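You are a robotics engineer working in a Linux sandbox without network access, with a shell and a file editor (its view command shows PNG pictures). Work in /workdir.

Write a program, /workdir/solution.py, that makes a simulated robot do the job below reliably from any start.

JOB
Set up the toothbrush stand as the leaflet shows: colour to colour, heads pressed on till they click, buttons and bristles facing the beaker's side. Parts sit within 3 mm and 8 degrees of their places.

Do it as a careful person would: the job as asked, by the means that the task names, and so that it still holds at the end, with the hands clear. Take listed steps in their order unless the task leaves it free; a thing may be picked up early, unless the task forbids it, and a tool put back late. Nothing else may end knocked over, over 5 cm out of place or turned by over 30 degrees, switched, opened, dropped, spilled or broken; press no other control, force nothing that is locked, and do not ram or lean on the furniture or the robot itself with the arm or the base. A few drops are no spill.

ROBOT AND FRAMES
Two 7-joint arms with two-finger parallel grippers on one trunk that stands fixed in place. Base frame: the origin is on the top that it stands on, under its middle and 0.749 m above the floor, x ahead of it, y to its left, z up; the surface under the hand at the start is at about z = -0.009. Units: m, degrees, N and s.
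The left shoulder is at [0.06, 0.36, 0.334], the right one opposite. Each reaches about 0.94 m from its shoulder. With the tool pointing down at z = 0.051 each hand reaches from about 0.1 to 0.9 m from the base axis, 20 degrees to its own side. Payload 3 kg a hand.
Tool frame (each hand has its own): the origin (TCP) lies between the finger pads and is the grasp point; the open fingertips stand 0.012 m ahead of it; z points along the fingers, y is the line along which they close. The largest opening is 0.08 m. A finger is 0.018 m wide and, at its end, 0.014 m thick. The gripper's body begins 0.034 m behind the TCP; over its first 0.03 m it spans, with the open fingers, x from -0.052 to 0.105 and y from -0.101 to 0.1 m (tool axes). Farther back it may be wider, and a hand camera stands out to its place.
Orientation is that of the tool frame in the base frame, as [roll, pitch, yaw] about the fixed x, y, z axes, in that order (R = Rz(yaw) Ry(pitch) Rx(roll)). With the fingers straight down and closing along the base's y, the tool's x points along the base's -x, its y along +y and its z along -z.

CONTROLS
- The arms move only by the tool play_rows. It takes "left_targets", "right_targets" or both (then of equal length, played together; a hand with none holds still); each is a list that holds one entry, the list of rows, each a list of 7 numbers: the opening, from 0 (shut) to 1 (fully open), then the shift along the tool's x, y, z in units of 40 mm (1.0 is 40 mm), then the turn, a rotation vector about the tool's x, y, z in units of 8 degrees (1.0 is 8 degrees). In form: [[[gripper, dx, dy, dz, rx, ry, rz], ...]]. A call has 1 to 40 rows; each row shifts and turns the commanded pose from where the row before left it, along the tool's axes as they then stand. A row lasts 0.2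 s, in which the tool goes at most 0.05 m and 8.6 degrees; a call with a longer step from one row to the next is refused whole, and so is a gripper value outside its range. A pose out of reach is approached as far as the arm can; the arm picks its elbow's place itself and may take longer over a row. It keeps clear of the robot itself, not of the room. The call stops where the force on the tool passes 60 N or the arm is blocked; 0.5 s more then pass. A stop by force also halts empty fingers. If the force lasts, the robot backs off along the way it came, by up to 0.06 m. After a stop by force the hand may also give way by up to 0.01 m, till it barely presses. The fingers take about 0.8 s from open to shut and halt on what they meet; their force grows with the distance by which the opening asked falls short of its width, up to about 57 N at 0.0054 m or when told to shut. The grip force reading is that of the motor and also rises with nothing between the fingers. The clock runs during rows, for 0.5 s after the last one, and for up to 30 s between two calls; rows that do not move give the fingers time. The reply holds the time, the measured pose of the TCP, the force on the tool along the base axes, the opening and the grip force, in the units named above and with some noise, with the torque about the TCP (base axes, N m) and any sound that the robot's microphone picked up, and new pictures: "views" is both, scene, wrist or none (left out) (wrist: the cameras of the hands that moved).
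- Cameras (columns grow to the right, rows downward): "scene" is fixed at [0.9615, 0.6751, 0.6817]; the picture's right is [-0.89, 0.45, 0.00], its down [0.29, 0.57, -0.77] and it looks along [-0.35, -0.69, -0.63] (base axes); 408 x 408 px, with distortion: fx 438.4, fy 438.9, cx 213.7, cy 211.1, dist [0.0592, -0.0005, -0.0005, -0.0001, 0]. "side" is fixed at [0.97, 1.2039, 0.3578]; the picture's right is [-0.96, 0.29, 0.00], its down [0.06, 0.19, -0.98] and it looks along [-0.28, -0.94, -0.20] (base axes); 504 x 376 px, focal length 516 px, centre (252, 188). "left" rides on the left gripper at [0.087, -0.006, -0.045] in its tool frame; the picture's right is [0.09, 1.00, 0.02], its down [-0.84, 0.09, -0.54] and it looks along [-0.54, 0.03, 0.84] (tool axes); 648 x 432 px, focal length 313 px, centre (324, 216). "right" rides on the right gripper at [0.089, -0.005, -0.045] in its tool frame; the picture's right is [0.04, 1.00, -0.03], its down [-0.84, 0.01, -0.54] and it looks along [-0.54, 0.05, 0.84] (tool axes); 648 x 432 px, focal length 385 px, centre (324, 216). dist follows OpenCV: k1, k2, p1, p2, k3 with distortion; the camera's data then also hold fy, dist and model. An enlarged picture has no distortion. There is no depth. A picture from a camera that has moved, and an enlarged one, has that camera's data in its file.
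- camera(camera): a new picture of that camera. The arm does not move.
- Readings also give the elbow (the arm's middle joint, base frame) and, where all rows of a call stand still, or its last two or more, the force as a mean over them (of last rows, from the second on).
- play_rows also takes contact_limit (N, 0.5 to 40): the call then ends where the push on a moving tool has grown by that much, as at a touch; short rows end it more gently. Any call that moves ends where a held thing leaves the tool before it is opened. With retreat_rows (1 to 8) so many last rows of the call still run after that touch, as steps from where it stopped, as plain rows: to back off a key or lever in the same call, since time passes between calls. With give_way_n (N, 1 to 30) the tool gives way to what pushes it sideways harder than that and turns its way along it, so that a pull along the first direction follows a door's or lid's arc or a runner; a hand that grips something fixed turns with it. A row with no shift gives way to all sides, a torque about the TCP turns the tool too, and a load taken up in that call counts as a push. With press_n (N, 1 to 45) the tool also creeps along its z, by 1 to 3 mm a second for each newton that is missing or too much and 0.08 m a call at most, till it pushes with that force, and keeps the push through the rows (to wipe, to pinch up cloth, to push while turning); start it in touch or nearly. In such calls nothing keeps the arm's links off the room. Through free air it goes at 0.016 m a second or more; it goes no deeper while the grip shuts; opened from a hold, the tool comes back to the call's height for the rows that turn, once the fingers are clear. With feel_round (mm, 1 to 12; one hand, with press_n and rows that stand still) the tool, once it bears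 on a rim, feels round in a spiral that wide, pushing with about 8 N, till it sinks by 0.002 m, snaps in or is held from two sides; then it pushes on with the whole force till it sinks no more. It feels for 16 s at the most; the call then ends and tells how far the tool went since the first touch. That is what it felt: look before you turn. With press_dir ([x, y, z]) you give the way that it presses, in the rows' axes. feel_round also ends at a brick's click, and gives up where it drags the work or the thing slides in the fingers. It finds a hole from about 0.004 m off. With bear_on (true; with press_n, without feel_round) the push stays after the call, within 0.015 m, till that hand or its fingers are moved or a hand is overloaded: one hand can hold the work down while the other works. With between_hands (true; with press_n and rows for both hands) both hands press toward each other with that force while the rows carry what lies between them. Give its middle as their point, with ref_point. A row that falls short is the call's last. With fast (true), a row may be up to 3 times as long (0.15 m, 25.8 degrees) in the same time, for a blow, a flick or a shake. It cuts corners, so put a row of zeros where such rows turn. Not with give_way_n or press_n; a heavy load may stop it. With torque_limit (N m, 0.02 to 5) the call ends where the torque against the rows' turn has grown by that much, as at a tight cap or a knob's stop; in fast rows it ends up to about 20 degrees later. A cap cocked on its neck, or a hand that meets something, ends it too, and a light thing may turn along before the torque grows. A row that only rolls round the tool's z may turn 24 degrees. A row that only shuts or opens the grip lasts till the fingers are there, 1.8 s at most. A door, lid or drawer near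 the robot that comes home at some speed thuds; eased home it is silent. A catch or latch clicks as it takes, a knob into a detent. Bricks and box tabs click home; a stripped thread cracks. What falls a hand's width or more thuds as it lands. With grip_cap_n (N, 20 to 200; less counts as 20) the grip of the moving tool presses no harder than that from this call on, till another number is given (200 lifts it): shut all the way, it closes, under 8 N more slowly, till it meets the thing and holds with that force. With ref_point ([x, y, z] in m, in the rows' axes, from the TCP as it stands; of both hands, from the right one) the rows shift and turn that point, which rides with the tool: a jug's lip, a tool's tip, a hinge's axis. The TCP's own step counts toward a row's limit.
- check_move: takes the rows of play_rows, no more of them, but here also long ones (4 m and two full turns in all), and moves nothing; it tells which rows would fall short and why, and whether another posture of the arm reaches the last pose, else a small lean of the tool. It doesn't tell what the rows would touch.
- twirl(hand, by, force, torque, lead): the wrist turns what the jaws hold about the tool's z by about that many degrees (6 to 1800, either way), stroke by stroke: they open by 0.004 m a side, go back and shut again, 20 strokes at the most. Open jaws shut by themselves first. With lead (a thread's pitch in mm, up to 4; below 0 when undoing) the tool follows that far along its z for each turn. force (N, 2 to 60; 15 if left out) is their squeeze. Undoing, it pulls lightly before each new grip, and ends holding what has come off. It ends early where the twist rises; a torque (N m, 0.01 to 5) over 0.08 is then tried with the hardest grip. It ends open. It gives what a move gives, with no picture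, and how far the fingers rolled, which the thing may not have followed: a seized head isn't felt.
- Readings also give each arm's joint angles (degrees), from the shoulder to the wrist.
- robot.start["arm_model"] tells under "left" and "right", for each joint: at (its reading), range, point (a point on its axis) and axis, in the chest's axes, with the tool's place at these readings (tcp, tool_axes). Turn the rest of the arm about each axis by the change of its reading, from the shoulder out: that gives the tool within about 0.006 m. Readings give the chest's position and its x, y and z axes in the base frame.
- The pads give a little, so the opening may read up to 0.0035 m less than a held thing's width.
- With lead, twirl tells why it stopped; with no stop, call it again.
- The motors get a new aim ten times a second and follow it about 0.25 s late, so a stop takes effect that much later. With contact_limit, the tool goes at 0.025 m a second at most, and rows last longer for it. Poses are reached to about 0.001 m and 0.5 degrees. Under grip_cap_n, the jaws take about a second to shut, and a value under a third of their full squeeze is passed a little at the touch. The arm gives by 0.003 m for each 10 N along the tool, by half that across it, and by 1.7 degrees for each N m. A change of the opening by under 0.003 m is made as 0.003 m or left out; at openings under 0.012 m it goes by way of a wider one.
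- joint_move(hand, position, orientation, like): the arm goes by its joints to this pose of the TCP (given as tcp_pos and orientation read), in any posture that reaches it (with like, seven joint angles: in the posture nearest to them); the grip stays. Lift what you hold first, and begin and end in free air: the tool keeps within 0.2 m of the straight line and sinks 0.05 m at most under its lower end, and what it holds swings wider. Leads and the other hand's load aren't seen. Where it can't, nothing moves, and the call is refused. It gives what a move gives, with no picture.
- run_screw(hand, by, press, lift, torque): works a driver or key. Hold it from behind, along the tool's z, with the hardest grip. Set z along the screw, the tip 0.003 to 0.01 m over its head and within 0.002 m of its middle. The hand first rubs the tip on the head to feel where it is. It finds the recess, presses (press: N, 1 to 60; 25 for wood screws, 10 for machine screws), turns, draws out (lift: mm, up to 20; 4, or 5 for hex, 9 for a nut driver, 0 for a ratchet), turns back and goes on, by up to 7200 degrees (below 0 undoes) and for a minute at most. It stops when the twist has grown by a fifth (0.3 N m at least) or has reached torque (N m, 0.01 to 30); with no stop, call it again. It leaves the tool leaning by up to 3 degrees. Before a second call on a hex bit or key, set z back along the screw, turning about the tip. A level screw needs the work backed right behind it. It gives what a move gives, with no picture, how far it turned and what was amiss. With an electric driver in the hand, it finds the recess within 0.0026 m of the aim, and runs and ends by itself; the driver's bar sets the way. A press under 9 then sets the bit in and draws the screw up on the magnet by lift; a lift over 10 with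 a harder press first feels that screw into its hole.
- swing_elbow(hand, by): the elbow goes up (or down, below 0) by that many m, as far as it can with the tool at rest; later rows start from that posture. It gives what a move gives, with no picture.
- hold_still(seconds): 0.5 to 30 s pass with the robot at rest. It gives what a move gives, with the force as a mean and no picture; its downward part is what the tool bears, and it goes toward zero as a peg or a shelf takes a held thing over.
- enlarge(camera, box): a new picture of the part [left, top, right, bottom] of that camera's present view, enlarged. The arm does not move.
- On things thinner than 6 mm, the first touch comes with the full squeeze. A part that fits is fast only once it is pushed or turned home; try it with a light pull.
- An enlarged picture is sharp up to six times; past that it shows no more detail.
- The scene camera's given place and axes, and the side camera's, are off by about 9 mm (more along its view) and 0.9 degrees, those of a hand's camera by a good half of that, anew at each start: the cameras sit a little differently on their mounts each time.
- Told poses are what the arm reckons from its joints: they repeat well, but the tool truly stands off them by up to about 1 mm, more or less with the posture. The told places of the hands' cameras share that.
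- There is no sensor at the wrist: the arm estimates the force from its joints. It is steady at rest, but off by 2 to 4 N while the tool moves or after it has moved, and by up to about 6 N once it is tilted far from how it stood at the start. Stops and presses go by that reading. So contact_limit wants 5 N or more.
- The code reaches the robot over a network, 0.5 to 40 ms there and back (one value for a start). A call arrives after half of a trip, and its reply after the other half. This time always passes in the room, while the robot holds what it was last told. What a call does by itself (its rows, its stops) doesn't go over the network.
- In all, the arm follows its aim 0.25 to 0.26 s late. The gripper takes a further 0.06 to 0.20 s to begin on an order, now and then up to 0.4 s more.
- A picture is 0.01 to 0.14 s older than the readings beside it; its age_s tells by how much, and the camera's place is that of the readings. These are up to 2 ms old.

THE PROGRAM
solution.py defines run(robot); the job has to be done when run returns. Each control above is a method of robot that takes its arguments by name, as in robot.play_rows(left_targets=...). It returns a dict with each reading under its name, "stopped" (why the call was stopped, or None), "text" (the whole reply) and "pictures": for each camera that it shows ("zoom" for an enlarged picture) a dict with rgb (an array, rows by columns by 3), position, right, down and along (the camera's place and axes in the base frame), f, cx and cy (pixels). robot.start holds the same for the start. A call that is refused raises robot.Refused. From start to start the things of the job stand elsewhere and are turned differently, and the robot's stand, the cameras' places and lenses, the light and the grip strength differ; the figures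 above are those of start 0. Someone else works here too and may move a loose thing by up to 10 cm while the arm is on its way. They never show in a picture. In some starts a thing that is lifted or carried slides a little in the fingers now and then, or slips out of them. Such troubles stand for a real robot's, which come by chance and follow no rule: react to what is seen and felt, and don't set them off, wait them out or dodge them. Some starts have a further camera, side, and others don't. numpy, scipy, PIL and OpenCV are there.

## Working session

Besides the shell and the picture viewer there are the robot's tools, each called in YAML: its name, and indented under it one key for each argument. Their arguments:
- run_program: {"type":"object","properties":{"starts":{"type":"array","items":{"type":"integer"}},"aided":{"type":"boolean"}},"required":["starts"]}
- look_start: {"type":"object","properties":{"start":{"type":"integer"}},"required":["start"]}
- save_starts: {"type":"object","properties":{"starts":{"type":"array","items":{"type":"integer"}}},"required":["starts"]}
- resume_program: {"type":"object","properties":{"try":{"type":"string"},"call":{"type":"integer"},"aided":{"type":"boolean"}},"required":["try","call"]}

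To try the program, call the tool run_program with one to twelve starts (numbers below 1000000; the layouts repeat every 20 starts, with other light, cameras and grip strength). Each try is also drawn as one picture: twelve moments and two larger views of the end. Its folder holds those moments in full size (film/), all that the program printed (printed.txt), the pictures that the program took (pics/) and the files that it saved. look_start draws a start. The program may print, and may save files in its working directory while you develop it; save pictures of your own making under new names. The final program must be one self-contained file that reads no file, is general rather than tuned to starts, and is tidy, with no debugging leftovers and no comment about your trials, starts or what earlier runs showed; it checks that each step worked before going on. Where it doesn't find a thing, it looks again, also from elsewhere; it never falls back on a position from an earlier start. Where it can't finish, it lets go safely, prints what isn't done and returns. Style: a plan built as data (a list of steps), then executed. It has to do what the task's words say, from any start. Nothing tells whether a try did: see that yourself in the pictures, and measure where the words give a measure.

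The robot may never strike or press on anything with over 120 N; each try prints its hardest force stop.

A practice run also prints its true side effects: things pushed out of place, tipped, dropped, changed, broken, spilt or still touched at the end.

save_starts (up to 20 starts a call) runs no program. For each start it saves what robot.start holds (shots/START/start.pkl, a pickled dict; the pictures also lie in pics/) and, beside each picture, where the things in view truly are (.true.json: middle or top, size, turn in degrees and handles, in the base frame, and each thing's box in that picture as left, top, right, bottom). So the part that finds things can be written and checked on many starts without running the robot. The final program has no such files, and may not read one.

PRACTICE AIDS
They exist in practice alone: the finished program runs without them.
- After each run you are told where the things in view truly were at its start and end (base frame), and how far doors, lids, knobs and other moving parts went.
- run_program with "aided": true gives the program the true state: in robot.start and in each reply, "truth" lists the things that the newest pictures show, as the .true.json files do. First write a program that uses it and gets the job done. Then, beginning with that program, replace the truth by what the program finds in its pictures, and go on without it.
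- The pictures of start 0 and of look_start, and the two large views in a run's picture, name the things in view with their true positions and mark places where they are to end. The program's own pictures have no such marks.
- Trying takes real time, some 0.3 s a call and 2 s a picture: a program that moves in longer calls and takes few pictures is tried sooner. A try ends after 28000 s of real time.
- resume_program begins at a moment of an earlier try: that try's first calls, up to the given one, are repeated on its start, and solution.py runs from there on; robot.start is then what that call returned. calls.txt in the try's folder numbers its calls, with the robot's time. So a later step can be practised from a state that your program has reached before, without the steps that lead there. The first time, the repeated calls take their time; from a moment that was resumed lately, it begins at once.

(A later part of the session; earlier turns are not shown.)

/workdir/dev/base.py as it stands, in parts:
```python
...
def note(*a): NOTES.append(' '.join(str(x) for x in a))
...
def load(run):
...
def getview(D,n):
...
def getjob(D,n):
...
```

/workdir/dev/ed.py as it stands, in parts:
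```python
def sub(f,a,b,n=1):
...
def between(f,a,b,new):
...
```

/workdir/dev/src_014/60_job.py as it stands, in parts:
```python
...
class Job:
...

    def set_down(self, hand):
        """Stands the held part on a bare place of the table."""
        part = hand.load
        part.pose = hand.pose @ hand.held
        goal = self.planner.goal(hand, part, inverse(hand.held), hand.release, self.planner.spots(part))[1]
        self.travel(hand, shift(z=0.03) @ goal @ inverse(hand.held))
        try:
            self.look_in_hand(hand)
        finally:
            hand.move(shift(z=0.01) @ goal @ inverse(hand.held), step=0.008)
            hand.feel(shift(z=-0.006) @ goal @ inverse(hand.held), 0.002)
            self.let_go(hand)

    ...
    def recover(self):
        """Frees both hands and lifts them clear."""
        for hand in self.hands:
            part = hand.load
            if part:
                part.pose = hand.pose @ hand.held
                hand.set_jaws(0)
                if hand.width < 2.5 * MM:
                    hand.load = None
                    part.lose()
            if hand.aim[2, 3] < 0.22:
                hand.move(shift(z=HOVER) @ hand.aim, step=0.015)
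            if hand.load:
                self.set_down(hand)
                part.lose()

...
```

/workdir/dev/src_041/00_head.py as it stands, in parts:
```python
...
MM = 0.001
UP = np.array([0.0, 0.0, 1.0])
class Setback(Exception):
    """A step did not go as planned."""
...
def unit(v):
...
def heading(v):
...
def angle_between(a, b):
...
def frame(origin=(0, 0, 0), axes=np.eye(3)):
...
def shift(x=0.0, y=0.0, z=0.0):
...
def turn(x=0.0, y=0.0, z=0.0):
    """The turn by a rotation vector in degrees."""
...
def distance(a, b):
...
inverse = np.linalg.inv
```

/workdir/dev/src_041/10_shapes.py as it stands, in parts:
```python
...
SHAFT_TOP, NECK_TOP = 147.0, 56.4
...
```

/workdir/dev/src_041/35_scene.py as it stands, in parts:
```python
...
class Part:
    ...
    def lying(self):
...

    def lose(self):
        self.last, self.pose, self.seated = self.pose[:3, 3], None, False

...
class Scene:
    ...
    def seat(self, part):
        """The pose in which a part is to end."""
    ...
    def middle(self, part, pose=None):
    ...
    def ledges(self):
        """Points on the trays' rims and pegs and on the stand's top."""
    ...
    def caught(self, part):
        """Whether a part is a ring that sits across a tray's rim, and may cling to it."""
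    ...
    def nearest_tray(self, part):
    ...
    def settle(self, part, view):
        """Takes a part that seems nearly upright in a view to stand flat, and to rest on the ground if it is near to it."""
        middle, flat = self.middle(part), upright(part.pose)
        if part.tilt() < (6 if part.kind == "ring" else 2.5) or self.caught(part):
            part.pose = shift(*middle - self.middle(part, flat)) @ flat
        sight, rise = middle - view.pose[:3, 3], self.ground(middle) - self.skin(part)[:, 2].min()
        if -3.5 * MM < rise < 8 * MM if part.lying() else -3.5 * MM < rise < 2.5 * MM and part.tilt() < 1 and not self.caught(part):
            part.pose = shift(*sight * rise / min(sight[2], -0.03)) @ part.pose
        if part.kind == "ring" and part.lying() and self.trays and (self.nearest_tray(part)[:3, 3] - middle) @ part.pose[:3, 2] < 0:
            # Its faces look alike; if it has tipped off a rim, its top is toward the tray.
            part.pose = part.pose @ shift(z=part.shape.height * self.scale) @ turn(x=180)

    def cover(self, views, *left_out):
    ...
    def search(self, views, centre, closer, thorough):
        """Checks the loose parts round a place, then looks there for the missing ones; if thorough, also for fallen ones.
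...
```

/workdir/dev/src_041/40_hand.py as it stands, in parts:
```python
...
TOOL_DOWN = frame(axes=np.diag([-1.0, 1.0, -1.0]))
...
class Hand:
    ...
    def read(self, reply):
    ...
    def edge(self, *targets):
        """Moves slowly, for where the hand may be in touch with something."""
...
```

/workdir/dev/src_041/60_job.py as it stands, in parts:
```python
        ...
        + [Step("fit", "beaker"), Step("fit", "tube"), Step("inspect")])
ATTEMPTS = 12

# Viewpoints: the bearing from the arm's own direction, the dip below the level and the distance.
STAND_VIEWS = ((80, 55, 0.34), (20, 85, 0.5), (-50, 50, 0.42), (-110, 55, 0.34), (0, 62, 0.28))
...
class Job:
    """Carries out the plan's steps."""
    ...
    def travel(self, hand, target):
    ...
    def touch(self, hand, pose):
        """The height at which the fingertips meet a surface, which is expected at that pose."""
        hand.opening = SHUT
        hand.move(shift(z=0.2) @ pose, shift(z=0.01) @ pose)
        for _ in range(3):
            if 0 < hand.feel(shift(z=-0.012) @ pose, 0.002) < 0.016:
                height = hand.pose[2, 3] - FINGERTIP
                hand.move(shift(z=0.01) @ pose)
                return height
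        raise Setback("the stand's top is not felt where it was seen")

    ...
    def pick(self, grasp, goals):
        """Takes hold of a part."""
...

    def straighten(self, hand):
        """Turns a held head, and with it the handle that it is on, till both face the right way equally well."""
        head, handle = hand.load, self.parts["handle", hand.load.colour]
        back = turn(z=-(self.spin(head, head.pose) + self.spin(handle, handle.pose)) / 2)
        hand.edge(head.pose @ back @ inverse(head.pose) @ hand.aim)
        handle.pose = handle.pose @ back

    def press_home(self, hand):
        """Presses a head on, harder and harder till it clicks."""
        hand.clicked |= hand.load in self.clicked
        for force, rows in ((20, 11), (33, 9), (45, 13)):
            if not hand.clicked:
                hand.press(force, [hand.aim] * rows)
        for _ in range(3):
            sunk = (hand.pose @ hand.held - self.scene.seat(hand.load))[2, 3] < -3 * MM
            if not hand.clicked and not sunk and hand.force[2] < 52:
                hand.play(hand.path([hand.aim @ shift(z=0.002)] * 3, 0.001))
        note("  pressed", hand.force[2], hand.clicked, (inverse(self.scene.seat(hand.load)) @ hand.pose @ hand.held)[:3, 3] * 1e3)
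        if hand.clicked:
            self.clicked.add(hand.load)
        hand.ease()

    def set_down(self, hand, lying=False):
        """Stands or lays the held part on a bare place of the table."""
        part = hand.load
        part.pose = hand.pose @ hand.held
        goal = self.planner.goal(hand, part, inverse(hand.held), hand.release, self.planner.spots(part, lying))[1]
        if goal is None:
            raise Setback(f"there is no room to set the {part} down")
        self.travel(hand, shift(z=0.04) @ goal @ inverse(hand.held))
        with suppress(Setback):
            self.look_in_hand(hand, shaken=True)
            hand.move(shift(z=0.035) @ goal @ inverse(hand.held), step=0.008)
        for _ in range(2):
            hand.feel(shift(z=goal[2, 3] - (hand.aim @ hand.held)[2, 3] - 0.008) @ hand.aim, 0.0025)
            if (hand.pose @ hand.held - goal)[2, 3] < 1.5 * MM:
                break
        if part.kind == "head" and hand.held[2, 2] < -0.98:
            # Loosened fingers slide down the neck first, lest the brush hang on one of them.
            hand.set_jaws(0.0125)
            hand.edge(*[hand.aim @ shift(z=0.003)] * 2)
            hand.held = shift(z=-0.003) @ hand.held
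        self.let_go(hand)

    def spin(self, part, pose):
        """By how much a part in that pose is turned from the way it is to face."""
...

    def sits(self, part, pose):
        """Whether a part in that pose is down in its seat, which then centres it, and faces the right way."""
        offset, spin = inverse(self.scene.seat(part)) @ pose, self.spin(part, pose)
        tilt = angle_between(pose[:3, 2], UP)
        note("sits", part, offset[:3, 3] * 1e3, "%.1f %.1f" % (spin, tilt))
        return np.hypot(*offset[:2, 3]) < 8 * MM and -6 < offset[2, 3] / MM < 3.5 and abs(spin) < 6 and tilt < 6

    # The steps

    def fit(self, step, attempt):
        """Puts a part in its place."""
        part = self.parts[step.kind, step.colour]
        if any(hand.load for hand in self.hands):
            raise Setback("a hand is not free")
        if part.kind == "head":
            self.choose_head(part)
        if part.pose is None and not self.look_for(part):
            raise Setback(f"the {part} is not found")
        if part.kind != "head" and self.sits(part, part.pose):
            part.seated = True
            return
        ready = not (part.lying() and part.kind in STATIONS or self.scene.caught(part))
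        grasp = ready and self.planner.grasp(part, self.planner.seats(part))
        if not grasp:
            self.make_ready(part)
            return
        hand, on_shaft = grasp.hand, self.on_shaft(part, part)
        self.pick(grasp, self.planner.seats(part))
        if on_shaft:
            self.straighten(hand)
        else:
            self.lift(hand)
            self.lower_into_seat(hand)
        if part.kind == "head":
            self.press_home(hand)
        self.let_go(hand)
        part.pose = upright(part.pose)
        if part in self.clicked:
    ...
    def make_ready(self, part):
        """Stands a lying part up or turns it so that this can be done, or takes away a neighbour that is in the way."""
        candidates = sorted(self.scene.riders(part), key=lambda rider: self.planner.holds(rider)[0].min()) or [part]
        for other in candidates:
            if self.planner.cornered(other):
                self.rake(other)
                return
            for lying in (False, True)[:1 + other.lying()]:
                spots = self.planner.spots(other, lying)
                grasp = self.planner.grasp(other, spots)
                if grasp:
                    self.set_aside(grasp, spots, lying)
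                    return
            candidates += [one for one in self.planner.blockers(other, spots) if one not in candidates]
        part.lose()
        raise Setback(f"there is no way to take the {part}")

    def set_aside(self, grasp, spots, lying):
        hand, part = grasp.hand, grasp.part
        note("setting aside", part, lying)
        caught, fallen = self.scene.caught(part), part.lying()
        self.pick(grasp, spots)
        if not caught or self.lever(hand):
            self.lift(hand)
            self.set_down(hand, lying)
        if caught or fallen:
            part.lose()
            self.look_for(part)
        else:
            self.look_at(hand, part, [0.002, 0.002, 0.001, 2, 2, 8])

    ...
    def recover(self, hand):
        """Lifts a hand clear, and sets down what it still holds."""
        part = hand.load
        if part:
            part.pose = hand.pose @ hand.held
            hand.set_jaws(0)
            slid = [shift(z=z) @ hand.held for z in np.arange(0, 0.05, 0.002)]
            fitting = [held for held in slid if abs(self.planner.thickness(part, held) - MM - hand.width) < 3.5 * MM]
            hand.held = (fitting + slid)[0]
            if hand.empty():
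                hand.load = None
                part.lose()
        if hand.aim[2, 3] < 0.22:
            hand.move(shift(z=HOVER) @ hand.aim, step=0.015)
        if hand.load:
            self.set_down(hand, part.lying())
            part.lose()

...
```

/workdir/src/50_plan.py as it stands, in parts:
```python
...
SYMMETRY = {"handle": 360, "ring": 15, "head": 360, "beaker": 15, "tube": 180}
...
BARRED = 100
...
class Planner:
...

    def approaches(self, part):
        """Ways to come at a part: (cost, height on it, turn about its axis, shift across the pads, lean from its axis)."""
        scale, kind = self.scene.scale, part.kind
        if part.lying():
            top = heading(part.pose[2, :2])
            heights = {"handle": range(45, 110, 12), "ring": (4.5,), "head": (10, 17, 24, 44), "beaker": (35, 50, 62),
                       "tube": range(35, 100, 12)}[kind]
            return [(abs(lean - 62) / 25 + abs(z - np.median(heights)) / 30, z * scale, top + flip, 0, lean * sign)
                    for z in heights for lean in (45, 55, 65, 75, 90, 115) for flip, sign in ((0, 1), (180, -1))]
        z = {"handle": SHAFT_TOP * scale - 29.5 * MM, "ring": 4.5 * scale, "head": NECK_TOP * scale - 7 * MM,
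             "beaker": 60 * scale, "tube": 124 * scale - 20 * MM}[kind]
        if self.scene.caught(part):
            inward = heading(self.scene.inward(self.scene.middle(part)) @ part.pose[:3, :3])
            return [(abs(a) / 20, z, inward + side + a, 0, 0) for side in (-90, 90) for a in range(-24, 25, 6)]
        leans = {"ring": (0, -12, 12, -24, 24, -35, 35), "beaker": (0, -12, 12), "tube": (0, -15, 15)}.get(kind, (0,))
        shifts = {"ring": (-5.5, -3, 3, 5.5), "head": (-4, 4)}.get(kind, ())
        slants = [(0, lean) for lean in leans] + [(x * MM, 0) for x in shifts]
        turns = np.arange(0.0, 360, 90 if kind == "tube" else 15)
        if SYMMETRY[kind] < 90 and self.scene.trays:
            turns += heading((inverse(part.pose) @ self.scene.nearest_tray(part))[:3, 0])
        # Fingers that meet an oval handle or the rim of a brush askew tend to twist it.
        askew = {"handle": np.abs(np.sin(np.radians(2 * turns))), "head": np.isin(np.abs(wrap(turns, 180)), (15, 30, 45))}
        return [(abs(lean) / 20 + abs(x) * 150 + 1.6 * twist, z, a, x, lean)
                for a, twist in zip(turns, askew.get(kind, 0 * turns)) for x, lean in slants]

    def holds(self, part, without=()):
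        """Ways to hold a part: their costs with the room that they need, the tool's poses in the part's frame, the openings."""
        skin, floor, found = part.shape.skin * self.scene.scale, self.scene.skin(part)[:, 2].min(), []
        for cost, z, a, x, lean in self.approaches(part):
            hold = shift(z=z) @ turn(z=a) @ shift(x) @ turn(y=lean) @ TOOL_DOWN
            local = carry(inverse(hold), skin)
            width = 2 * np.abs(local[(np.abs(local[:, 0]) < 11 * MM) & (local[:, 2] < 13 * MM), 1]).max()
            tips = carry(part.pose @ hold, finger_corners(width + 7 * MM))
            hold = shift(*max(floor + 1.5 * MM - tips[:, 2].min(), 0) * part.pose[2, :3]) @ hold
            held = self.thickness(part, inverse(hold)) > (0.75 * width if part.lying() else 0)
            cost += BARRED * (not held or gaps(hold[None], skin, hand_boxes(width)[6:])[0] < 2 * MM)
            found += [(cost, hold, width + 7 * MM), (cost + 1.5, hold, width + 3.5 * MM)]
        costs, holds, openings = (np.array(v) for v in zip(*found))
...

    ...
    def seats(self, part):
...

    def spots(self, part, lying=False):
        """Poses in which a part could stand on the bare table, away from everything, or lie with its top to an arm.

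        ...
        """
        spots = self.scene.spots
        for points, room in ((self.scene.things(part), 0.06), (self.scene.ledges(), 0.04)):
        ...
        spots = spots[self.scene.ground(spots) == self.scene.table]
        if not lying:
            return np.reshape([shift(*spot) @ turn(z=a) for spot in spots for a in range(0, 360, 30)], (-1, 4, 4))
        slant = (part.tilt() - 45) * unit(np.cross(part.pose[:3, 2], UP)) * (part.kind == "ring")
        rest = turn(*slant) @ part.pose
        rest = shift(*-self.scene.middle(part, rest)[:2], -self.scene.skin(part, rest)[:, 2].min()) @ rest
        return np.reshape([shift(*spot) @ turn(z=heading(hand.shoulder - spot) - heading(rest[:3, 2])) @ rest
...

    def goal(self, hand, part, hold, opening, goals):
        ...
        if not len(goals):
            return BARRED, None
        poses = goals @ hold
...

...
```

View /tmp/o.png

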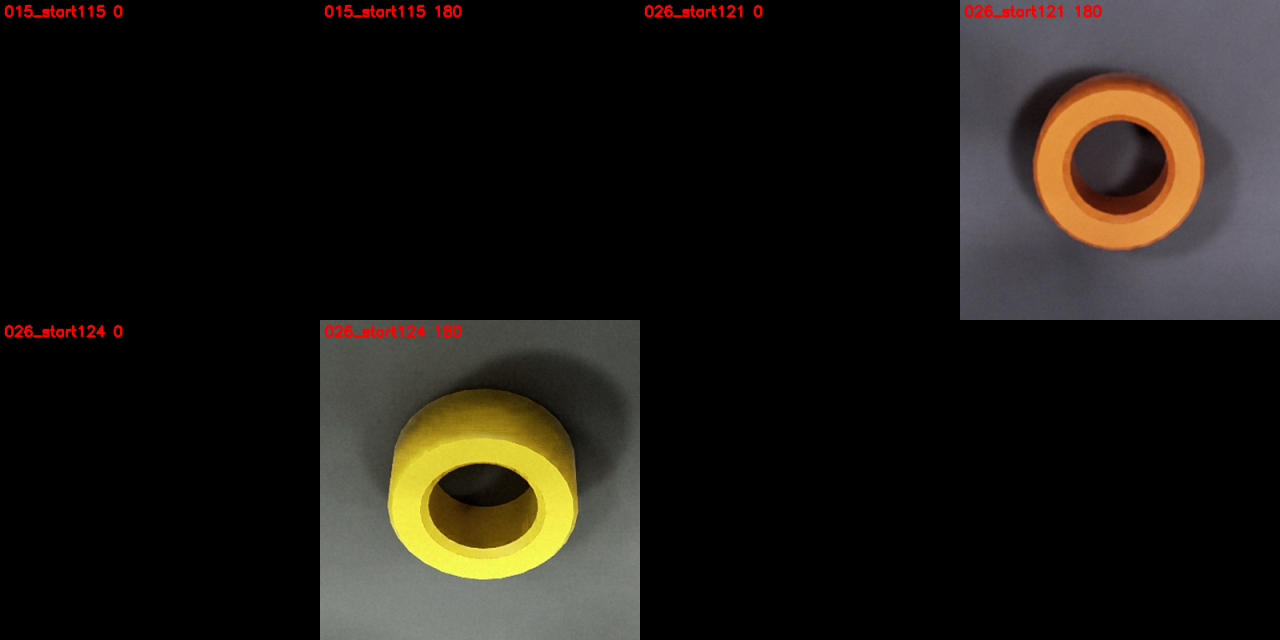

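```bash
cd /workdir && cat > /tmp/e.py <<'E'
exec(open('/workdir/dev/ed.py').read())
between('50_plan.py','    def approaches(self, part):','    def holds(self','''    def approaches(self, part):
        """Ways to come at a part, each with its cost and the tool's pose in the part's frame."""
        def hold(height, spin, aside=0, lean=0):
            return shift(z=height) @ turn(z=spin) @ shift(aside) @ turn(y=lean) @ TOOL_DOWN

        scale, kind = self.scene.scale, part.kind
        if part.lying():
            top = heading(part.pose[2, :2])
            heights = {"handle": range(45, 110, 12), "ring": (4.5,), "head": (10, 17, 24, 44), "beaker": (35, 50, 62),
                       "tube": range(35, 100, 12)}[kind]
            by_faces = [(4 + back / 8 + abs(x) / 4, hold(4.5 * scale, top, 0, 90) @ turn(z=roll) @ shift(x * MM, 0, -back * MM))
                        for roll in (-90, 90) for x in (0, -4, 4) for back in (6, 11, 15) if kind == "ring"]
            return by_faces + [(abs(lean - 62) / 25 + abs(z - np.median(heights)) / 30, hold(z * scale, top + flip, 0, lean * sign))
                               for z in heights for lean in (45, 55, 65, 75, 90, 115) for flip, sign in ((0, 1), (180, -1))]
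        z = {"handle": SHAFT_TOP * scale - 29.5 * MM, "ring": 4.5 * scale, "head": NECK_TOP * scale - 7 * MM,
             "beaker": 60 * scale, "tube": 124 * scale - 20 * MM}[kind]
        if self.scene.caught(part):
            inward = heading(self.scene.inward(self.scene.middle(part)) @ part.pose[:3, :3])
            return [(abs(a) / 20, hold(z, inward + side + a)) for side in (-90, 90) for a in range(-24, 25, 6)]
        leans = {"ring": (0, -12, 12, -24, 24, -35, 35), "beaker": (0, -12, 12), "tube": (0, -15, 15)}.get(kind, (0,))
        shifts = {"ring": (-5.5, -3, 3, 5.5), "head": (-4, 4)}.get(kind, ())
        slants = [(0, lean) for lean in leans] + [(x * MM, 0) for x in shifts]
        turns = np.arange(0.0, 360, 90 if kind == "tube" else 15)
        if SYMMETRY[kind] < 90 and self.scene.trays:
            turns += heading((inverse(part.pose) @ self.scene.nearest_tray(part))[:3, 0])
        # Fingers that meet an oval handle or the rim of a brush askew tend to twist it.
        askew = np.abs(np.sin(np.radians(2 * turns))) * (kind in ("handle", "head"))
        return [(abs(lean) / 20 + abs(x) * 150 + 1.6 * twist, hold(z, a, x, lean))
                for a, twist in zip(turns, askew) for x, lean in slants]

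''')
sub('50_plan.py','''        for cost, z, a, x, lean in self.approaches(part):
            hold = shift(z=z) @ turn(z=a) @ shift(x) @ turn(y=lean) @ TOOL_DOWN
''','''        for cost, hold in self.approaches(part):
''')
between('50_plan.py','    def spots(self','        spots = self.scene.spots','''    def spots(self, part, tilt):
        """Poses in which a part could be left on the bare table: upright, or tilted with its top to an arm."""
''')
sub('50_plan.py','        if not lying:\n','        if not tilt:\n')
sub('50_plan.py','''        slant = (part.tilt() - 45) * unit(np.cross(part.pose[:3, 2], UP)) * (part.kind == "ring")
        rest = turn(*slant) @ part.pose
''','''        rest = turn(*(part.tilt() - tilt) * unit(np.cross(part.pose[:3, 2], UP))) @ part.pose
''')
sub('35_scene.py','''    def lose(self):''','''    def rests(self):
        """The tilts at which it may be set down, the best first. A ring that is left aslant drops flat."""
        return [0] + ([45] * (self.kind == "ring") + [self.tilt()]) * int(self.lying())

    def lose(self):''')
between('35_scene.py','        if part.kind == "ring" and part.lying() and self.trays','            part.pose = part.pose @ shift(z=part.shape.height','''        ledge = min(self.ledges(), key=lambda point: distance(point, middle))
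        if part.kind == "ring" and part.lying() and (ledge - middle) @ part.pose[:3, 2] > 0:
            # Its faces look alike; if it has tipped off a rim, its top points away from it.
''')
sub('35_scene.py','min(self.ledges(), key=lambda point: distance(point, middle))','self.ledges()[np.argmin(distance(self.ledges(), middle))]')
between('60_job.py','    def set_down(self','        self.travel(hand, shift(z=0.04) @ goal','''    def set_down(self, hand):
        """Stands the held part on a bare place of the table, or lays it there if the hand cannot stand it up."""
        part = hand.load
        part.pose = hand.pose @ hand.held
        goals = [self.planner.goal(hand, part, inverse(hand.held), hand.release, self.planner.spots(part, tilt))
                 for tilt in part.rests()]
        goal = min(goals, key=lambda goal: max(goal[0], BARRED))[1]
        if goal is None:
            raise Setback(f"there is no room to set the {part} down")
''')
sub('50_plan.py','            return BARRED, None','            return np.inf, None')
between('60_job.py','            for lying in (False, True)[:1 + other.lying()]:','            candidates += ','''            for tilt in other.rests():
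                spots = self.planner.spots(other, tilt)
                grasp = self.planner.grasp(other, spots)
                if grasp:
                    self.set_aside(grasp, spots)
                    return
''')
sub('60_job.py','def set_aside(self, grasp, spots, lying):','def set_aside(self, grasp, spots):')
sub('60_job.py','note("setting aside", part, lying)','note("setting aside", part)')
sub('60_job.py','self.set_down(hand, lying)','self.set_down(hand)')
sub('60_job.py','self.set_down(hand, part.lying())','self.set_down(hand)')
E
python3 /tmp/e.py; grep -n "ledge = " -B2 -A5 src/35_scene.py; grep -n "def spots" -A16 src/50_plan.py;  cat > /tmp/a.py <<'E'
exec(open('dev/base.py').read())
D=load('041_start233')
j=getjob(D,106); S=j.scene; P=j.planner
V=[getview(D,n) for n in (101,102,103,104)]; it=iter((105,106,106,106))
S.search(V,np.array([.57,.4,0]),lambda *a:getview(D,next(it)),True)
r=S.parts['ring','orange']; print(r.pose,S.caught(r),S.inward(S.middle(r)),S.middle(r))
c,h,o=P.holds(r); print(c)
for t in r.rests():
    sp=P.spots(r,t); g=P.grasp(r,sp); print(t,len(sp),g and (g.cost,r.pose@g.hold,g.opening,P.goal(g.hand,r,g.hold,g.opening,sp)))
E
python3 /tmp/a.py
```

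```text
213-        if -3.5 * MM < rise < 8 * MM if part.lying() else -3.5 * MM < rise < 2.5 * MM and part.tilt() < 1 and not self.caught(part):
214-            part.pose = shift(*sight * rise / min(sight[2], -0.03)) @ part.pose
215:        ledge = self.ledges()[np.argmin(distance(self.ledges(), middle))]
216-        if part.kind == "ring" and part.lying() and (ledge - middle) @ part.pose[:3, 2] > 0:
217-            # Its faces look alike; if it has tipped off a rim, its top points away from it.
218-            part.pose = part.pose @ shift(z=part.shape.height * self.scale) @ turn(x=180)
219-
220-    def cover(self, views, *left_out):
158:    def spots(self, part, tilt):
159-        """Poses in which a part could be left on the bare table: upright, or tilted with its top to an arm."""
160-        spots = self.scene.spots
161-        for points, room in ((self.scene.things(part), 0.06), (self.scene.ledges(), 0.04)):
162-            spots = spots[cKDTree(points[:, :2]).query(spots[:, :2])[0] > room]
163-        spots = spots[self.scene.ground(spots) == self.scene.table]
164-        if not tilt:
165-            return np.reshape([shift(*spot) @ turn(z=a) for spot in spots for a in range(0, 360, 30)], (-1, 4, 4))
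166-        rest = turn(*(part.tilt() - tilt) * unit(np.cross(part.pose[:3, 2], UP))) @ part.pose
167-        rest = shift(*-self.scene.middle(part, rest)[:2], -self.scene.skin(part, rest)[:, 2].min()) @ rest
168-        return np.reshape([shift(*spot) @ turn(z=heading(hand.shoulder - spot) - heading(rest[:3, 2])) @ rest
169-                           for spot in spots for hand in self.hands if 0.42 < distance(spot[:2], hand.shoulder[:2]) < 0.75],
170-                          (-1, 4, 4))
171-
172-    def goal(self, hand, part, hold, opening, goals):
173-        """The easiest of the goals for a part held in that way, with its cost."""
174-        if not len(goals):
[[ 0.03  0.75  0.66  0.57]
 [-0.02 -0.66  0.75  0.4 ]
 [ 1.   -0.04 -0.    0.01]
 [ 0.    0.    0.    1.  ]] False None [0.57 0.4  0.01]
[139.71 141.21 121.66 123.16   8.26   9.76 130.69 131.62 122.59 120.34   9.23  10.73 250.09 144.43 122.72 124.22   9.28  10.78 139.71 141.21 121.66 123.16   8.26   9.76
 250.09 144.43 122.72 124.22   9.28  10.78 130.69 131.62 122.59 120.34   9.23  10.73 507.34 509.42 243.61 245.69 401.77 395.12 248.62 241.96 251.02 246.46 248.46 243.9
 248.86 248.66 248.86 248.66 250.47 250.05 250.47 250.05 239.3  142.41 345.13 248.23]
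0 1380 None
45 57 None
90.21383939992658 57 (np.float64(10.654706927824368), array([[-0.75,  0.66, -0.  ,  0.57],
       [ 0.66,  0.75, -0.  ,  0.4 ],
       [-0.  , -0.  , -1.  ,  0.02],
       [ 0.  ,  0.  ,  0.  ,  1.  ]]), np.float64(0.01615457059040639), (np.float64(2.395674841958885), array([[ 0.01,  0.48, -0.88,  0.59],
       [ 0.03,  0.88,  0.48,  0.07],
       [ 1.  , -0.04, -0.  ,  0.01],
       [ 0.  ,  0.  ,  0.  ,  1.  ]])))
```

```bash
cd /workdir && cat > /tmp/e.py <<'E'
exec(open('/workdir/dev/ed.py').read())
between('35_scene.py','        ledge = self.ledges()[','    def cover(','''        if part.kind == "ring" and part.lying():
            # Its faces look alike. The top points away from a rim off which it has tipped; else the nearer face will do.
            ledge = self.ledges()[np.argmin(distance(self.ledges(), middle))]
            if (middle - ledge if distance(middle, ledge) < 0.025 else -middle) @ part.pose[:3, 2] < 0:
                part.pose = part.pose @ shift(z=part.shape.height * self.scale) @ turn(x=180)

''')
between('60_job.py','    def straighten(self','    def press_home','''    def straighten(self, hand):
        """Turns a head on its shaft the right way. One that is home takes its handle along, so the two share the error."""
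        head, handle = hand.load, self.parts["handle", hand.load.colour]
        back = turn(z=-self.spin(head, head.pose))
        if (head.pose - self.scene.seat(head))[2, 3] < 4 * MM:
            back = turn(z=-(self.spin(head, head.pose) + self.spin(handle, handle.pose)) / 2)
            handle.pose = handle.pose @ back
        else:
            hand.edge(shift(z=2 * MM) @ hand.aim)
        hand.edge(head.pose @ back @ inverse(head.pose) @ hand.aim)

''')
between('60_job.py','        tilt = angle_between(pose[:3, 2], UP)\n        note("sits"','    # The steps','''        tilt, handle = angle_between(pose[:3, 2], UP), self.parts.get(("handle", part.colour))
        note("sits", part, offset[:3, 3] * 1e3, "%.1f %.1f" % (spin, tilt))
        shared = part.kind == "head" and abs(spin + self.spin(handle, handle.pose)) < 5
        return np.hypot(*offset[:2, 3]) < 8 * MM and -6 < offset[2, 3] / MM < 3.5 and abs(spin) < 6 + 2 * shared and tilt < 6

''')
sub('60_job.py','''        self.pick(grasp, self.planner.seats(part))
        if on_shaft:''','''        self.pick(grasp, self.planner.seats(part))
        gripped = hand.held
        if on_shaft:''')
sub('60_job.py','''        if part.kind == "head":
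            self.press_home(hand)
''','''        # A head that has slid in the fingers may have turned as well, so it is pressed only after a new look at it.
        if part.kind == "head" and (hand.clicked or (hand.held - gripped)[2, 3] < SLIDE):
            self.press_home(hand)
''')
sub('60_job.py','ATTEMPTS = 12\n','ATTEMPTS = 12\nSLIDE = 1.5 * MM\n')
E
python3 /tmp/e.py; cat > dev/x_slid.py <<'E'
SLIDE=0.0001
_lis=Job.lower_into_seat
def _lis2(self,hand):
    if hand.load.kind=='head':
        hand.held=hand.held@turn(z=np.random.uniform(-20,20))
    _lis(self,hand)
    if hand.load.kind=='head':
        global SLIDE; SLIDE=-1
Job.lower_into_seat=_lis2
_st=Job.straighten
def _st2(self,hand):
    global SLIDE; SLIDE=1
    _st(self,hand)
Job.straighten=_st2
E
cat build.sh; sh build.sh dev/x_slid.py; bash lg.sh 041_start235 20 30
```

```text
cd /workdir; cat src/*.py dev/harness.py $1 > solution.py; python3 -m pyflakes solution.py 2>/dev/null; python3 -c "import ast;ast.parse(open('solution.py').read())"
[23 p7] calibration [5] 0.35 [] [444.1 -58.4 29.2]
[25 p7] stopped stopped in row 8 (left hand): the force on the tool passed its limit at 60 N (the readings are from after the stop); the com
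```

```bash
cd /workdir && sed -n 22,30p runs/041_start235/calls.txt | cut -c1-260; grep -h "calibration" runs/041_start235/log.txt; for d in runs/0[34]*; do [ -f $d/log.txt ] && grep -h calibration $d/log.txt | awk '{gsub(/[][]/," "); z[NR]=$NF} END{if(NR>=3) printf "%.1f ", z[1]-z[3]}'; done; echo; grep -h "60 N" runs/*/log.txt | awk '{print $1}' | tr '\n' ' '
```

```text
22 26.9 s play_rows
23 27.0 s enlarge
24 30.7 s play_rows
25 32.6 s play_rows
26 33.7 s play_rows
27 35.3 s play_rows
28 35.3 s enlarge
29 37.1 s play_rows
30 37.1 s check_move
[23 p7] calibration [5] 0.35 [] [444.1 -58.4  29.2]
[46 p13] calibration [6, 5] 0.32 [np.float64(0.0289)] [444.2 -58.5  28.7]
[52 p14] calibration [6, 6] 0.33 [np.float64(0.0289), np.float64(0.0292)] [444.2 -58.5  28.9]
-1.8 1.1 -0.8 -0.9 0.7 -0.6 -1.9 -0.4 -0.3 1.5 -1.3 -0.2 0.5 0.0 1.0 -0.1 0.9 0.0 -0.7 0.3 
[25 [8 [128 [29 [28 [30 [365 [25 
```

```bash
cd /workdir && ls runs/041_start235; grep -rh -i "hardest" runs/*/*.txt | sort | uniq -c | sort -rn | head; grep -h "60 N\|passed its limit" runs/*/log.txt | cut -c1-125; sed -i 's/hand.feel(shift(z=-0.012) @ pose, 0.002) < 0.016/hand.feel(shift(z=-0.012) @ pose, 0.0012) < 0.016/' src/60_job.py; sh build.sh dev/x_slid.py
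```

```text
calls.txt
data.pkl
film
film.png
log.txt
pics
printed.txt
solution.py
[25 p7] stopped stopped in row 7 (left hand): the force on the tool passed its limit at 60 N (the readings are from after the
[8 p4] stopped stopped in row 4 (right hand): the force on the tool passed its limit at 60 N (the readings are from after the
[107 p25] stopped stopped in row 34 (left hand): the force on the tool passed its limit at 70 N (the readings are from after 
[142 p33] stopped stopped in row 2 (left hand): the force on the tool passed its limit at 64 N (the readings are from after t
[127 p35] stopped stopped in row 2 (left hand): the force on the tool passed its limit at 70 N (the readings are from after t
[128 p35] stopped stopped in row 1 (left hand): the force on the tool passed its limit at 60 N (the readings are from after t
[29 p12] stopped stopped in row 6 (left hand): the force on the tool passed its limit at 60 N (the readings are from after th
[28 p8] stopped stopped in row 40 (left hand): the force on the tool passed its limit at 60 N (the readings are from after th
[28 p10] stopped stopped in row 20 (left hand): the force on the tool passed its limit at 75 N (the readings are from after t
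[30 p11] stopped stopped in row 28 (left hand): the force on the tool passed its limit at 60 N (the readings are from after t
[79 p15] stopped stopped in row 35 (left hand): the force on the tool passed its limit at 71 N (the readings are from after t
[365 p75] stopped stopped in row 1 (left hand): the force on the tool passed its limit at 60 N (the readings are from after t
[25 p7] stopped stopped in row 8 (left hand): the force on the tool passed its limit at 60 N (the readings are from after the
```

run_program:
  starts: [241,244,246,248,253,255]
  aided: true

```text
start 241: the program ran to its end; ended at 701 s after 482 calls; force stops 0; side effects: none; picture: runs/042_start241/film.png
truly, at the start (base frame, m): toothbrush stand middle [0.518, -0.068, 0.009], turned 87.0 degrees; toothbrush handle middle [0.498, -0.315, 0.074], turned -157.0 degrees; marker ring middle [0.704, 0.097, -0.001], turned -83.0 degrees; toothbrush handle middle [0.549, -0.43, 0.074], turned 137.0 degrees; marker ring middle [0.563, 0.159, 0.003], turned 21.0 degrees; toothbrush handle middle [0.465, -0.453, 0.074], turned -15.0 degrees; marker ring middle [0.468, 0.281, 0.003], turned -127.0 degrees; toothbrush handle middle [0.451, -0.31, 0.074], turned 161.0 degrees; marker ring middle [0.592, 0.197, 0.003], turned -165.0 degrees; rinsing beaker middle [0.617, -0.322, 0.037], turned 80.0 degrees; travel toothpaste middle [0.436, 0.156, 0.062], turned -34.0 degrees; brush head middle [0.505, 0.089, 0.034], turned 31.0 degrees; brush head middle [0.514, 0.163, 0.034], turned 119.0 degrees; brush head middle [0.544, 0.193, 0.034], turned 50.0 degrees; brush head middle [0.51, 0.268, 0.034], turned 109.0 degrees; handle tray middle [0.543, -0.374, 0.0], turned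 98.0 degrees
truly, at the end (base frame, m): toothbrush stand middle [0.518, -0.069, 0.009], turned 87.0 degrees; toothbrush handle middle [0.473, -0.156, 0.078], turned 79.0 degrees; marker ring middle [0.473, -0.157, 0.129], turned -118.0 degrees; toothbrush handle middle [0.476, -0.096, 0.078], turned 105.0 degrees; marker ring middle [0.475, -0.096, 0.129], turned 51.0 degrees; toothbrush handle middle [0.478, -0.037, 0.078], turned 87.0 degrees; marker ring middle [0.477, -0.037, 0.129], turned 141.0 degrees; toothbrush handle middle [0.482, 0.023, 0.078], turned 75.0 degrees; marker ring middle [0.482, 0.023, 0.129], turned 164.0 degrees; rinsing beaker middle [0.546, -0.13, 0.05], turned 120.0 degrees; travel toothpaste middle [0.552, -0.011, 0.071], turned -92.0 degrees; brush head middle [0.484, 0.023, 0.169], turned 87.0 degrees; brush head middle [0.48, -0.037, 0.169], turned 87.0 degrees; brush head middle [0.474, -0.156, 0.169], turned 87.0 degrees; brush head middle [0.477, -0.096, 0.169], turned 86.0 degrees
Setback (1x): a part is out of place.
Setback (1x): the head (teal) has not clicked.
Setback (1x): the head (orange) has not clicked.
Setback (1x): the head (purple) has not clicked.
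Setback (1x): the head (yellow) has not clicked.
The toothbrush stand is set up.

start 244: the program ran to its end; ended at 1201 s after 773 calls; force stops 1, the hardest at 66 N; side effects: none; picture: runs/042_start244/film.png
truly, at the start (base frame, m): toothbrush stand middle [0.41, -0.018, 0.012], turned 91.0 degrees; toothbrush handle middle [0.367, -0.261, 0.078], turned -98.0 degrees; marker ring middle [0.611, 0.388, 0.002], turned 124.0 degrees; toothbrush handle middle [0.443, -0.241, 0.078], turned -74.0 degrees; marker ring middle [0.622, 0.29, 0.002], turned 7.0 degrees; toothbrush handle middle [0.435, -0.38, 0.078], turned -155.0 degrees; marker ring middle [0.382, 0.21, 0.006], turned -136.0 degrees; toothbrush handle middle [0.377, -0.354, 0.078], turned -46.0 degrees; marker ring middle [0.411, 0.294, 0.006], turned -122.0 degrees; rinsing beaker middle [0.488, -0.317, 0.041], turned -140.0 degrees; travel toothpaste middle [0.387, 0.392, 0.062], turned -78.0 degrees; brush head middle [0.466, 0.182, 0.038], turned 94.0 degrees; brush head middle [0.481, 0.229, 0.038], turned 139.0 degrees; brush head middle [0.471, 0.281, 0.038], turned 70.0 degrees; brush head middle [0.475, 0.335, 0.038], turned 163.0 degrees; handle tray middle [0.447, -0.302, 0.003], turned 95.0 degrees
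truly, at the end (base frame, m): toothbrush stand middle [0.41, -0.018, 0.012], turned 91.0 degrees; toothbrush handle middle [0.37, -0.108, 0.083], turned 91.0 degrees; marker ring middle [0.37, -0.108, 0.134], turned 68.0 degrees; toothbrush handle middle [0.369, -0.049, 0.083], turned 92.0 degrees; marker ring middle [0.369, -0.049, 0.134], turned -36.0 degrees; toothbrush handle middle [0.368, 0.012, 0.083], turned 90.0 degrees; marker ring middle [0.369, 0.011, 0.134], turned -165.0 degrees; toothbrush handle middle [0.367, 0.073, 0.083], turned 90.0 degrees; marker ring middle [0.366, 0.073, 0.134], turned -142.0 degrees; rinsing beaker middle [0.488, -0.317, 0.041], turned -140.0 degrees; travel toothpaste middle [0.387, 0.392, 0.062], turned -78.0 degrees; brush head middle [0.588, -0.049, 0.005], turned -53.0 degrees; brush head middle [0.369, -0.113, 0.189], turned -40.0 degrees; brush head middle [0.588, -0.141, 0.005], turned -141.0 degrees; brush head middle [0.591, 0.066, 0.006], turned 129.0 degrees

start 246: the program ran to its end; ended at 656 s after 451 calls; force stops 0; side effects: none; picture: runs/042_start246/film.png
truly, at the start (base frame, m): toothbrush stand middle [0.511, -0.038, 0.005], turned 88.0 degrees; toothbrush handle middle [0.527, -0.311, 0.071], turned 101.0 degrees; marker ring middle [0.516, 0.245, -0.001], turned 1.0 degrees; toothbrush handle middle [0.5, -0.393, 0.071], turned 6.0 degrees; marker ring middle [0.621, 0.332, -0.005], turned -146.0 degrees; toothbrush handle middle [0.455, -0.272, 0.071], turned -139.0 degrees; marker ring middle [0.715, 0.274, -0.005], turned -108.0 degrees; toothbrush handle middle [0.425, -0.383, 0.071], turned -148.0 degrees; marker ring middle [0.454, 0.188, -0.001],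 turned 97.0 degrees; rinsing beaker middle [0.595, -0.408, 0.033], turned -174.0 degrees; travel toothpaste middle [0.458, 0.351, 0.055], turned 101.0 degrees; brush head middle [0.544, 0.142, 0.03], turned 101.0 degrees; brush head middle [0.541, 0.19, 0.03], turned 114.0 degrees; brush head middle [0.574, 0.21, 0.03], turned 64.0 degrees; brush head middle [0.57, 0.261, 0.03], turned 108.0 degrees; brush head tray middle [0.563, 0.206, -0.002], turned 86.0 degrees
truly, at the end (base frame, m): toothbrush stand middle [0.511, -0.038, 0.005], turned 88.0 degrees; toothbrush handle middle [0.468, -0.127, 0.075], turned 90.0 degrees; marker ring middle [0.468, -0.127, 0.126], turned -25.0 degrees; toothbrush handle middle [0.47, -0.068, 0.075], turned 88.0 degrees; marker ring middle [0.47, -0.068, 0.126], turned -179.0 degrees; toothbrush handle middle [0.471, -0.007, 0.075], turned 83.0 degrees; marker ring middle [0.47, -0.007, 0.126], turned -167.0 degrees; toothbrush handle middle [0.473, 0.053, 0.075], turned 92.0 degrees; marker ring middle [0.473, 0.053, 0.126], turned 80.0 degrees; rinsing beaker middle [0.541, -0.099, 0.046], turned -135.0 degrees; travel toothpaste middle [0.545, 0.02, 0.067], turned 88.0 degrees; brush head middle [0.469, -0.127, 0.167], turned 88.0 degrees; brush head middle [0.471, -0.068, 0.167], turned 88.0 degrees; brush head middle [0.475, 0.053, 0.167], turned 88.0 degrees; brush head middle [0.472, -0.006, 0.167], turned 93.0 degrees
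Setback (1x): the head (teal) has not clicked.
Setback (1x): the head (orange) has not clicked.
Setback (1x): the head (purple) does not sit right.
Setback (1x): the head (yellow) has not clicked.
The toothbrush stand is set up.

start 248: the program ran to its end; ended at 651 s after 459 calls; force stops 0; side effects: none; picture: runs/042_start248/film.png
truly, at the start (base frame, m): toothbrush stand middle [0.493, 0.091, 0.007], turned 65.0 degrees; toothbrush handle middle [0.495, -0.184, 0.067], turned 110.0 degrees; marker ring middle [0.497, 0.493, -0.002], turned -116.0 degrees; toothbrush handle middle [0.516, -0.249, 0.067], turned 99.0 degrees; marker ring middle [0.428, 0.358, 0.002], turned -159.0 degrees; toothbrush handle middle [0.423, -0.178, 0.067], turned -93.0 degrees; marker ring middle [0.397, 0.255, 0.002], turned -67.0 degrees; toothbrush handle middle [0.484, -0.309, 0.067], turned -104.0 degrees; marker ring middle [0.373, 0.482, -0.002], turned 176.0 degrees; rinsing beaker middle [0.597, -0.125, 0.033], turned 131.0 degrees; travel toothpaste middle [0.549, 0.51, 0.052], turned -31.0 degrees; brush head middle [0.465, 0.263, 0.031], turned 80.0 degrees; brush head middle [0.464, 0.303, 0.031], turned 133.0 degrees; brush head middle [0.472, 0.358, 0.031], turned 83.0 degrees; brush head middle [0.448, 0.38, 0.031], turned 117.0 degrees; brush head tray middle [0.463, 0.338, 0.002], turned 95.0 degrees
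truly, at the end (base frame, m): toothbrush stand middle [0.493, 0.091, 0.007], turned 65.0 degrees; toothbrush handle middle [0.425, 0.033, 0.07], turned 71.0 degrees; marker ring middle [0.425, 0.033, 0.116], turned -143.0 degrees; toothbrush handle middle [0.447, 0.083, 0.07], turned 65.0 degrees; marker ring middle [0.447, 0.083, 0.116], turned -155.0 degrees; toothbrush handle middle [0.47, 0.132, 0.07], turned 82.0 degrees; marker ring middle [0.471, 0.132, 0.116], turned -16.0 degrees; toothbrush handle middle [0.494, 0.181, 0.07], turned 56.0 degrees; marker ring middle [0.494, 0.181, 0.116], turned 125.0 degrees; rinsing beaker middle [0.496, 0.03, 0.044], turned 179.0 degrees; travel toothpaste middle [0.542, 0.128, 0.063], turned -115.0 degrees; brush head middle [0.449, 0.082, 0.154], turned 68.0 degrees; brush head middle [0.426, 0.032, 0.154], turned 61.0 degrees; brush head middle [0.495, 0.181, 0.154], turned 65.0 degrees; brush head middle [0.472, 0.131, 0.154], turned 65.0 degrees; hand towel middle [0.382, -0.817, 0.402], its own corners [[0.357, -0.652, 0.259], [0.392, -0.976, 0.26], [0.411, -0.983, 0.261], [0.369, -0.664, 0.261]], 9% lying open
Setback (1x): the right arm stopped in row 29 (right hand): the arm was blocked (forearm on something outside); the commanded pose is now the measured one.
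Setback (1x): the head (teal) has not clicked.
Setback (1x): the head (orange) has not clicked.
Setback (1x): the head (purple) has not clicked.
Setback (1x): the head (yellow) has not clicked.
The toothbrush stand is set up.

start 253: the program ran to its end; ended at 1036 s after 651 calls; force stops 0; side effects: none; picture: runs/042_start253/film.png
truly, at the start (base frame, m): toothbrush stand middle [0.471, 0.031, 0.01], turned 103.0 degrees; toothbrush handle middle [0.532, -0.159, 0.075], turned 60.0 degrees; marker ring middle [0.507, 0.299, 0.004], turned -46.0 degrees; toothbrush handle middle [0.429, -0.278, 0.075], turned -93.0 degrees; marker ring middle [0.566, 0.418, 0.005], turned 10.0 degrees; toothbrush handle middle [0.465, -0.173, 0.075], turned -155.0 degrees; marker ring middle [0.543, 0.376, 0.004], turned 70.0 degrees; toothbrush handle middle [0.542, -0.263, 0.075], turned -129.0 degrees; marker ring middle [0.405, 0.445, 0.0], turned -38.0 degrees; rinsing beaker middle [0.612, -0.282, 0.038], turned 113.0 degrees; travel toothpaste middle [0.465, 0.451, 0.059], turned 7.0 degrees; brush head middle [0.463, 0.24, 0.035], turned 87.0 degrees; brush head middle [0.445, 0.275, 0.035], turned 141.0 degrees; brush head middle [0.477, 0.312, 0.035], turned 73.0 degrees; brush head middle [0.446, 0.353, 0.035], turned 157.0 degrees; handle tray middle [0.531, -0.226, 0.002], turned 93.0 degrees
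truly, at the end (base frame, m): toothbrush stand middle [0.471, 0.031, 0.01], turned 103.0 degrees; toothbrush handle middle [0.45, -0.064, 0.079], turned 86.0 degrees; marker ring middle [0.45, -0.064, 0.129], turned -141.0 degrees; toothbrush handle middle [0.437, -0.007, 0.079], turned 118.0 degrees; marker ring middle [0.437, -0.007, 0.129], turned -147.0 degrees; toothbrush handle middle [0.424, 0.052, 0.079], turned 100.0 degrees; marker ring middle [0.424, 0.052, 0.129], turned 37.0 degrees; toothbrush handle middle [0.411, 0.109, 0.079], turned 115.0 degrees; marker ring middle [0.411, 0.109, 0.129], turned -149.0 degrees; rinsing beaker middle [0.514, -0.019, 0.05], turned 143.0 degrees; travel toothpaste middle [0.488, 0.095, 0.071], turned -77.0 degrees; brush head middle [0.452, -0.064, 0.169], turned 103.0 degrees; brush head middle [0.425, 0.052, 0.169], turned 103.0 degrees; brush head middle [0.439, -0.006, 0.169], turned 102.0 degrees; brush head middle [0.413, 0.109, 0.169], turned 102.0 degrees; hand towel middle [0.337, -0.866, 0.404], its own corners [[0.315, -0.7, 0.262], [0.345, -1.025, 0.262], [0.363, -1.032, 0.264], [0.327, -0.713, 0.263]], 9% lying open
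Setback (1x): the head (teal) has not clicked.
Setback (1x): the head (orange) has not clicked.
Setback (1x): the head (purple) has not clicked.
Setback (1x): the head (yellow) has not clicked.
The toothbrush stand is set up.

start 255: the program ran to its end; ended at 1257 s after 790 calls; force stops 0; side effects: brush head1 is still touched; brush beaker is still touched; picture: runs/042_start255/film.png
truly, at the start (base frame, m): toothbrush stand middle [0.444, -0.059, 0.014], turned 92.0 degrees; toothbrush handle middle [0.381, -0.295, 0.08], turned -41.0 degrees; marker ring middle [0.544, 0.357, 0.004], turned 45.0 degrees; toothbrush handle middle [0.458, -0.283, 0.08], turned 33.0 degrees; marker ring middle [0.537, 0.142, 0.008], turned -143.0 degrees; toothbrush handle middle [0.419, -0.407, 0.08], turned 118.0 degrees; marker ring middle [0.669, 0.217, 0.009], turned 113.0 degrees; toothbrush handle middle [0.472, -0.408, 0.08], turned 165.0 degrees; marker ring middle [0.632, 0.23, 0.008], turned -48.0 degrees; rinsing beaker middle [0.551, -0.363, 0.043], turned 153.0 degrees; travel toothpaste middle [0.441, 0.286, 0.068], turned 93.0 degrees; brush head middle [0.478, 0.172, 0.04], turned 40.0 degrees; brush head middle [0.503, 0.199, 0.04], turned 89.0 degrees; brush head middle [0.551, 0.231, 0.04], turned 12.0 degrees; brush head middle [0.54, 0.268, 0.04], turned 43.0 degrees; brush head tray middle [0.525, 0.219, 0.007], turned 69.0 degrees
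truly, at the end (base frame, m): toothbrush stand middle [0.444, -0.059, 0.014], turned 92.0 degrees; toothbrush handle middle [0.406, -0.152, 0.085], turned 91.0 degrees; marker ring middle [0.406, -0.151, 0.136], turned -6.0 degrees; toothbrush handle middle [0.404, -0.091, 0.085], turned 76.0 degrees; marker ring middle [0.404, -0.091, 0.136], turned -173.0 degrees; toothbrush handle middle [0.401, -0.03, 0.085], turned 101.0 degrees; marker ring middle [0.402, -0.031, 0.136], turned 82.0 degrees; toothbrush handle middle [0.447, 0.045, 0.041], turned 76.0 degrees; marker ring middle [0.478, -0.134, 0.021], turned -26.0 degrees; rinsing beaker middle [0.479, -0.119, 0.087], turned -173.0 degrees; travel toothpaste middle [0.44, 0.429, 0.065], turned 119.0 degrees; brush head middle [0.407, -0.152, 0.178], turned 92.0 degrees; brush head middle [0.452, 0.507, 0.413], turned 112.0 degrees; brush head middle [0.405, -0.091, 0.178], turned 93.0 degrees; brush head middle [0.403, -0.03, 0.178], turned 91.0 degrees; handle tray middle [0.486, -0.332, 0.005], turned 97.0 degrees
```

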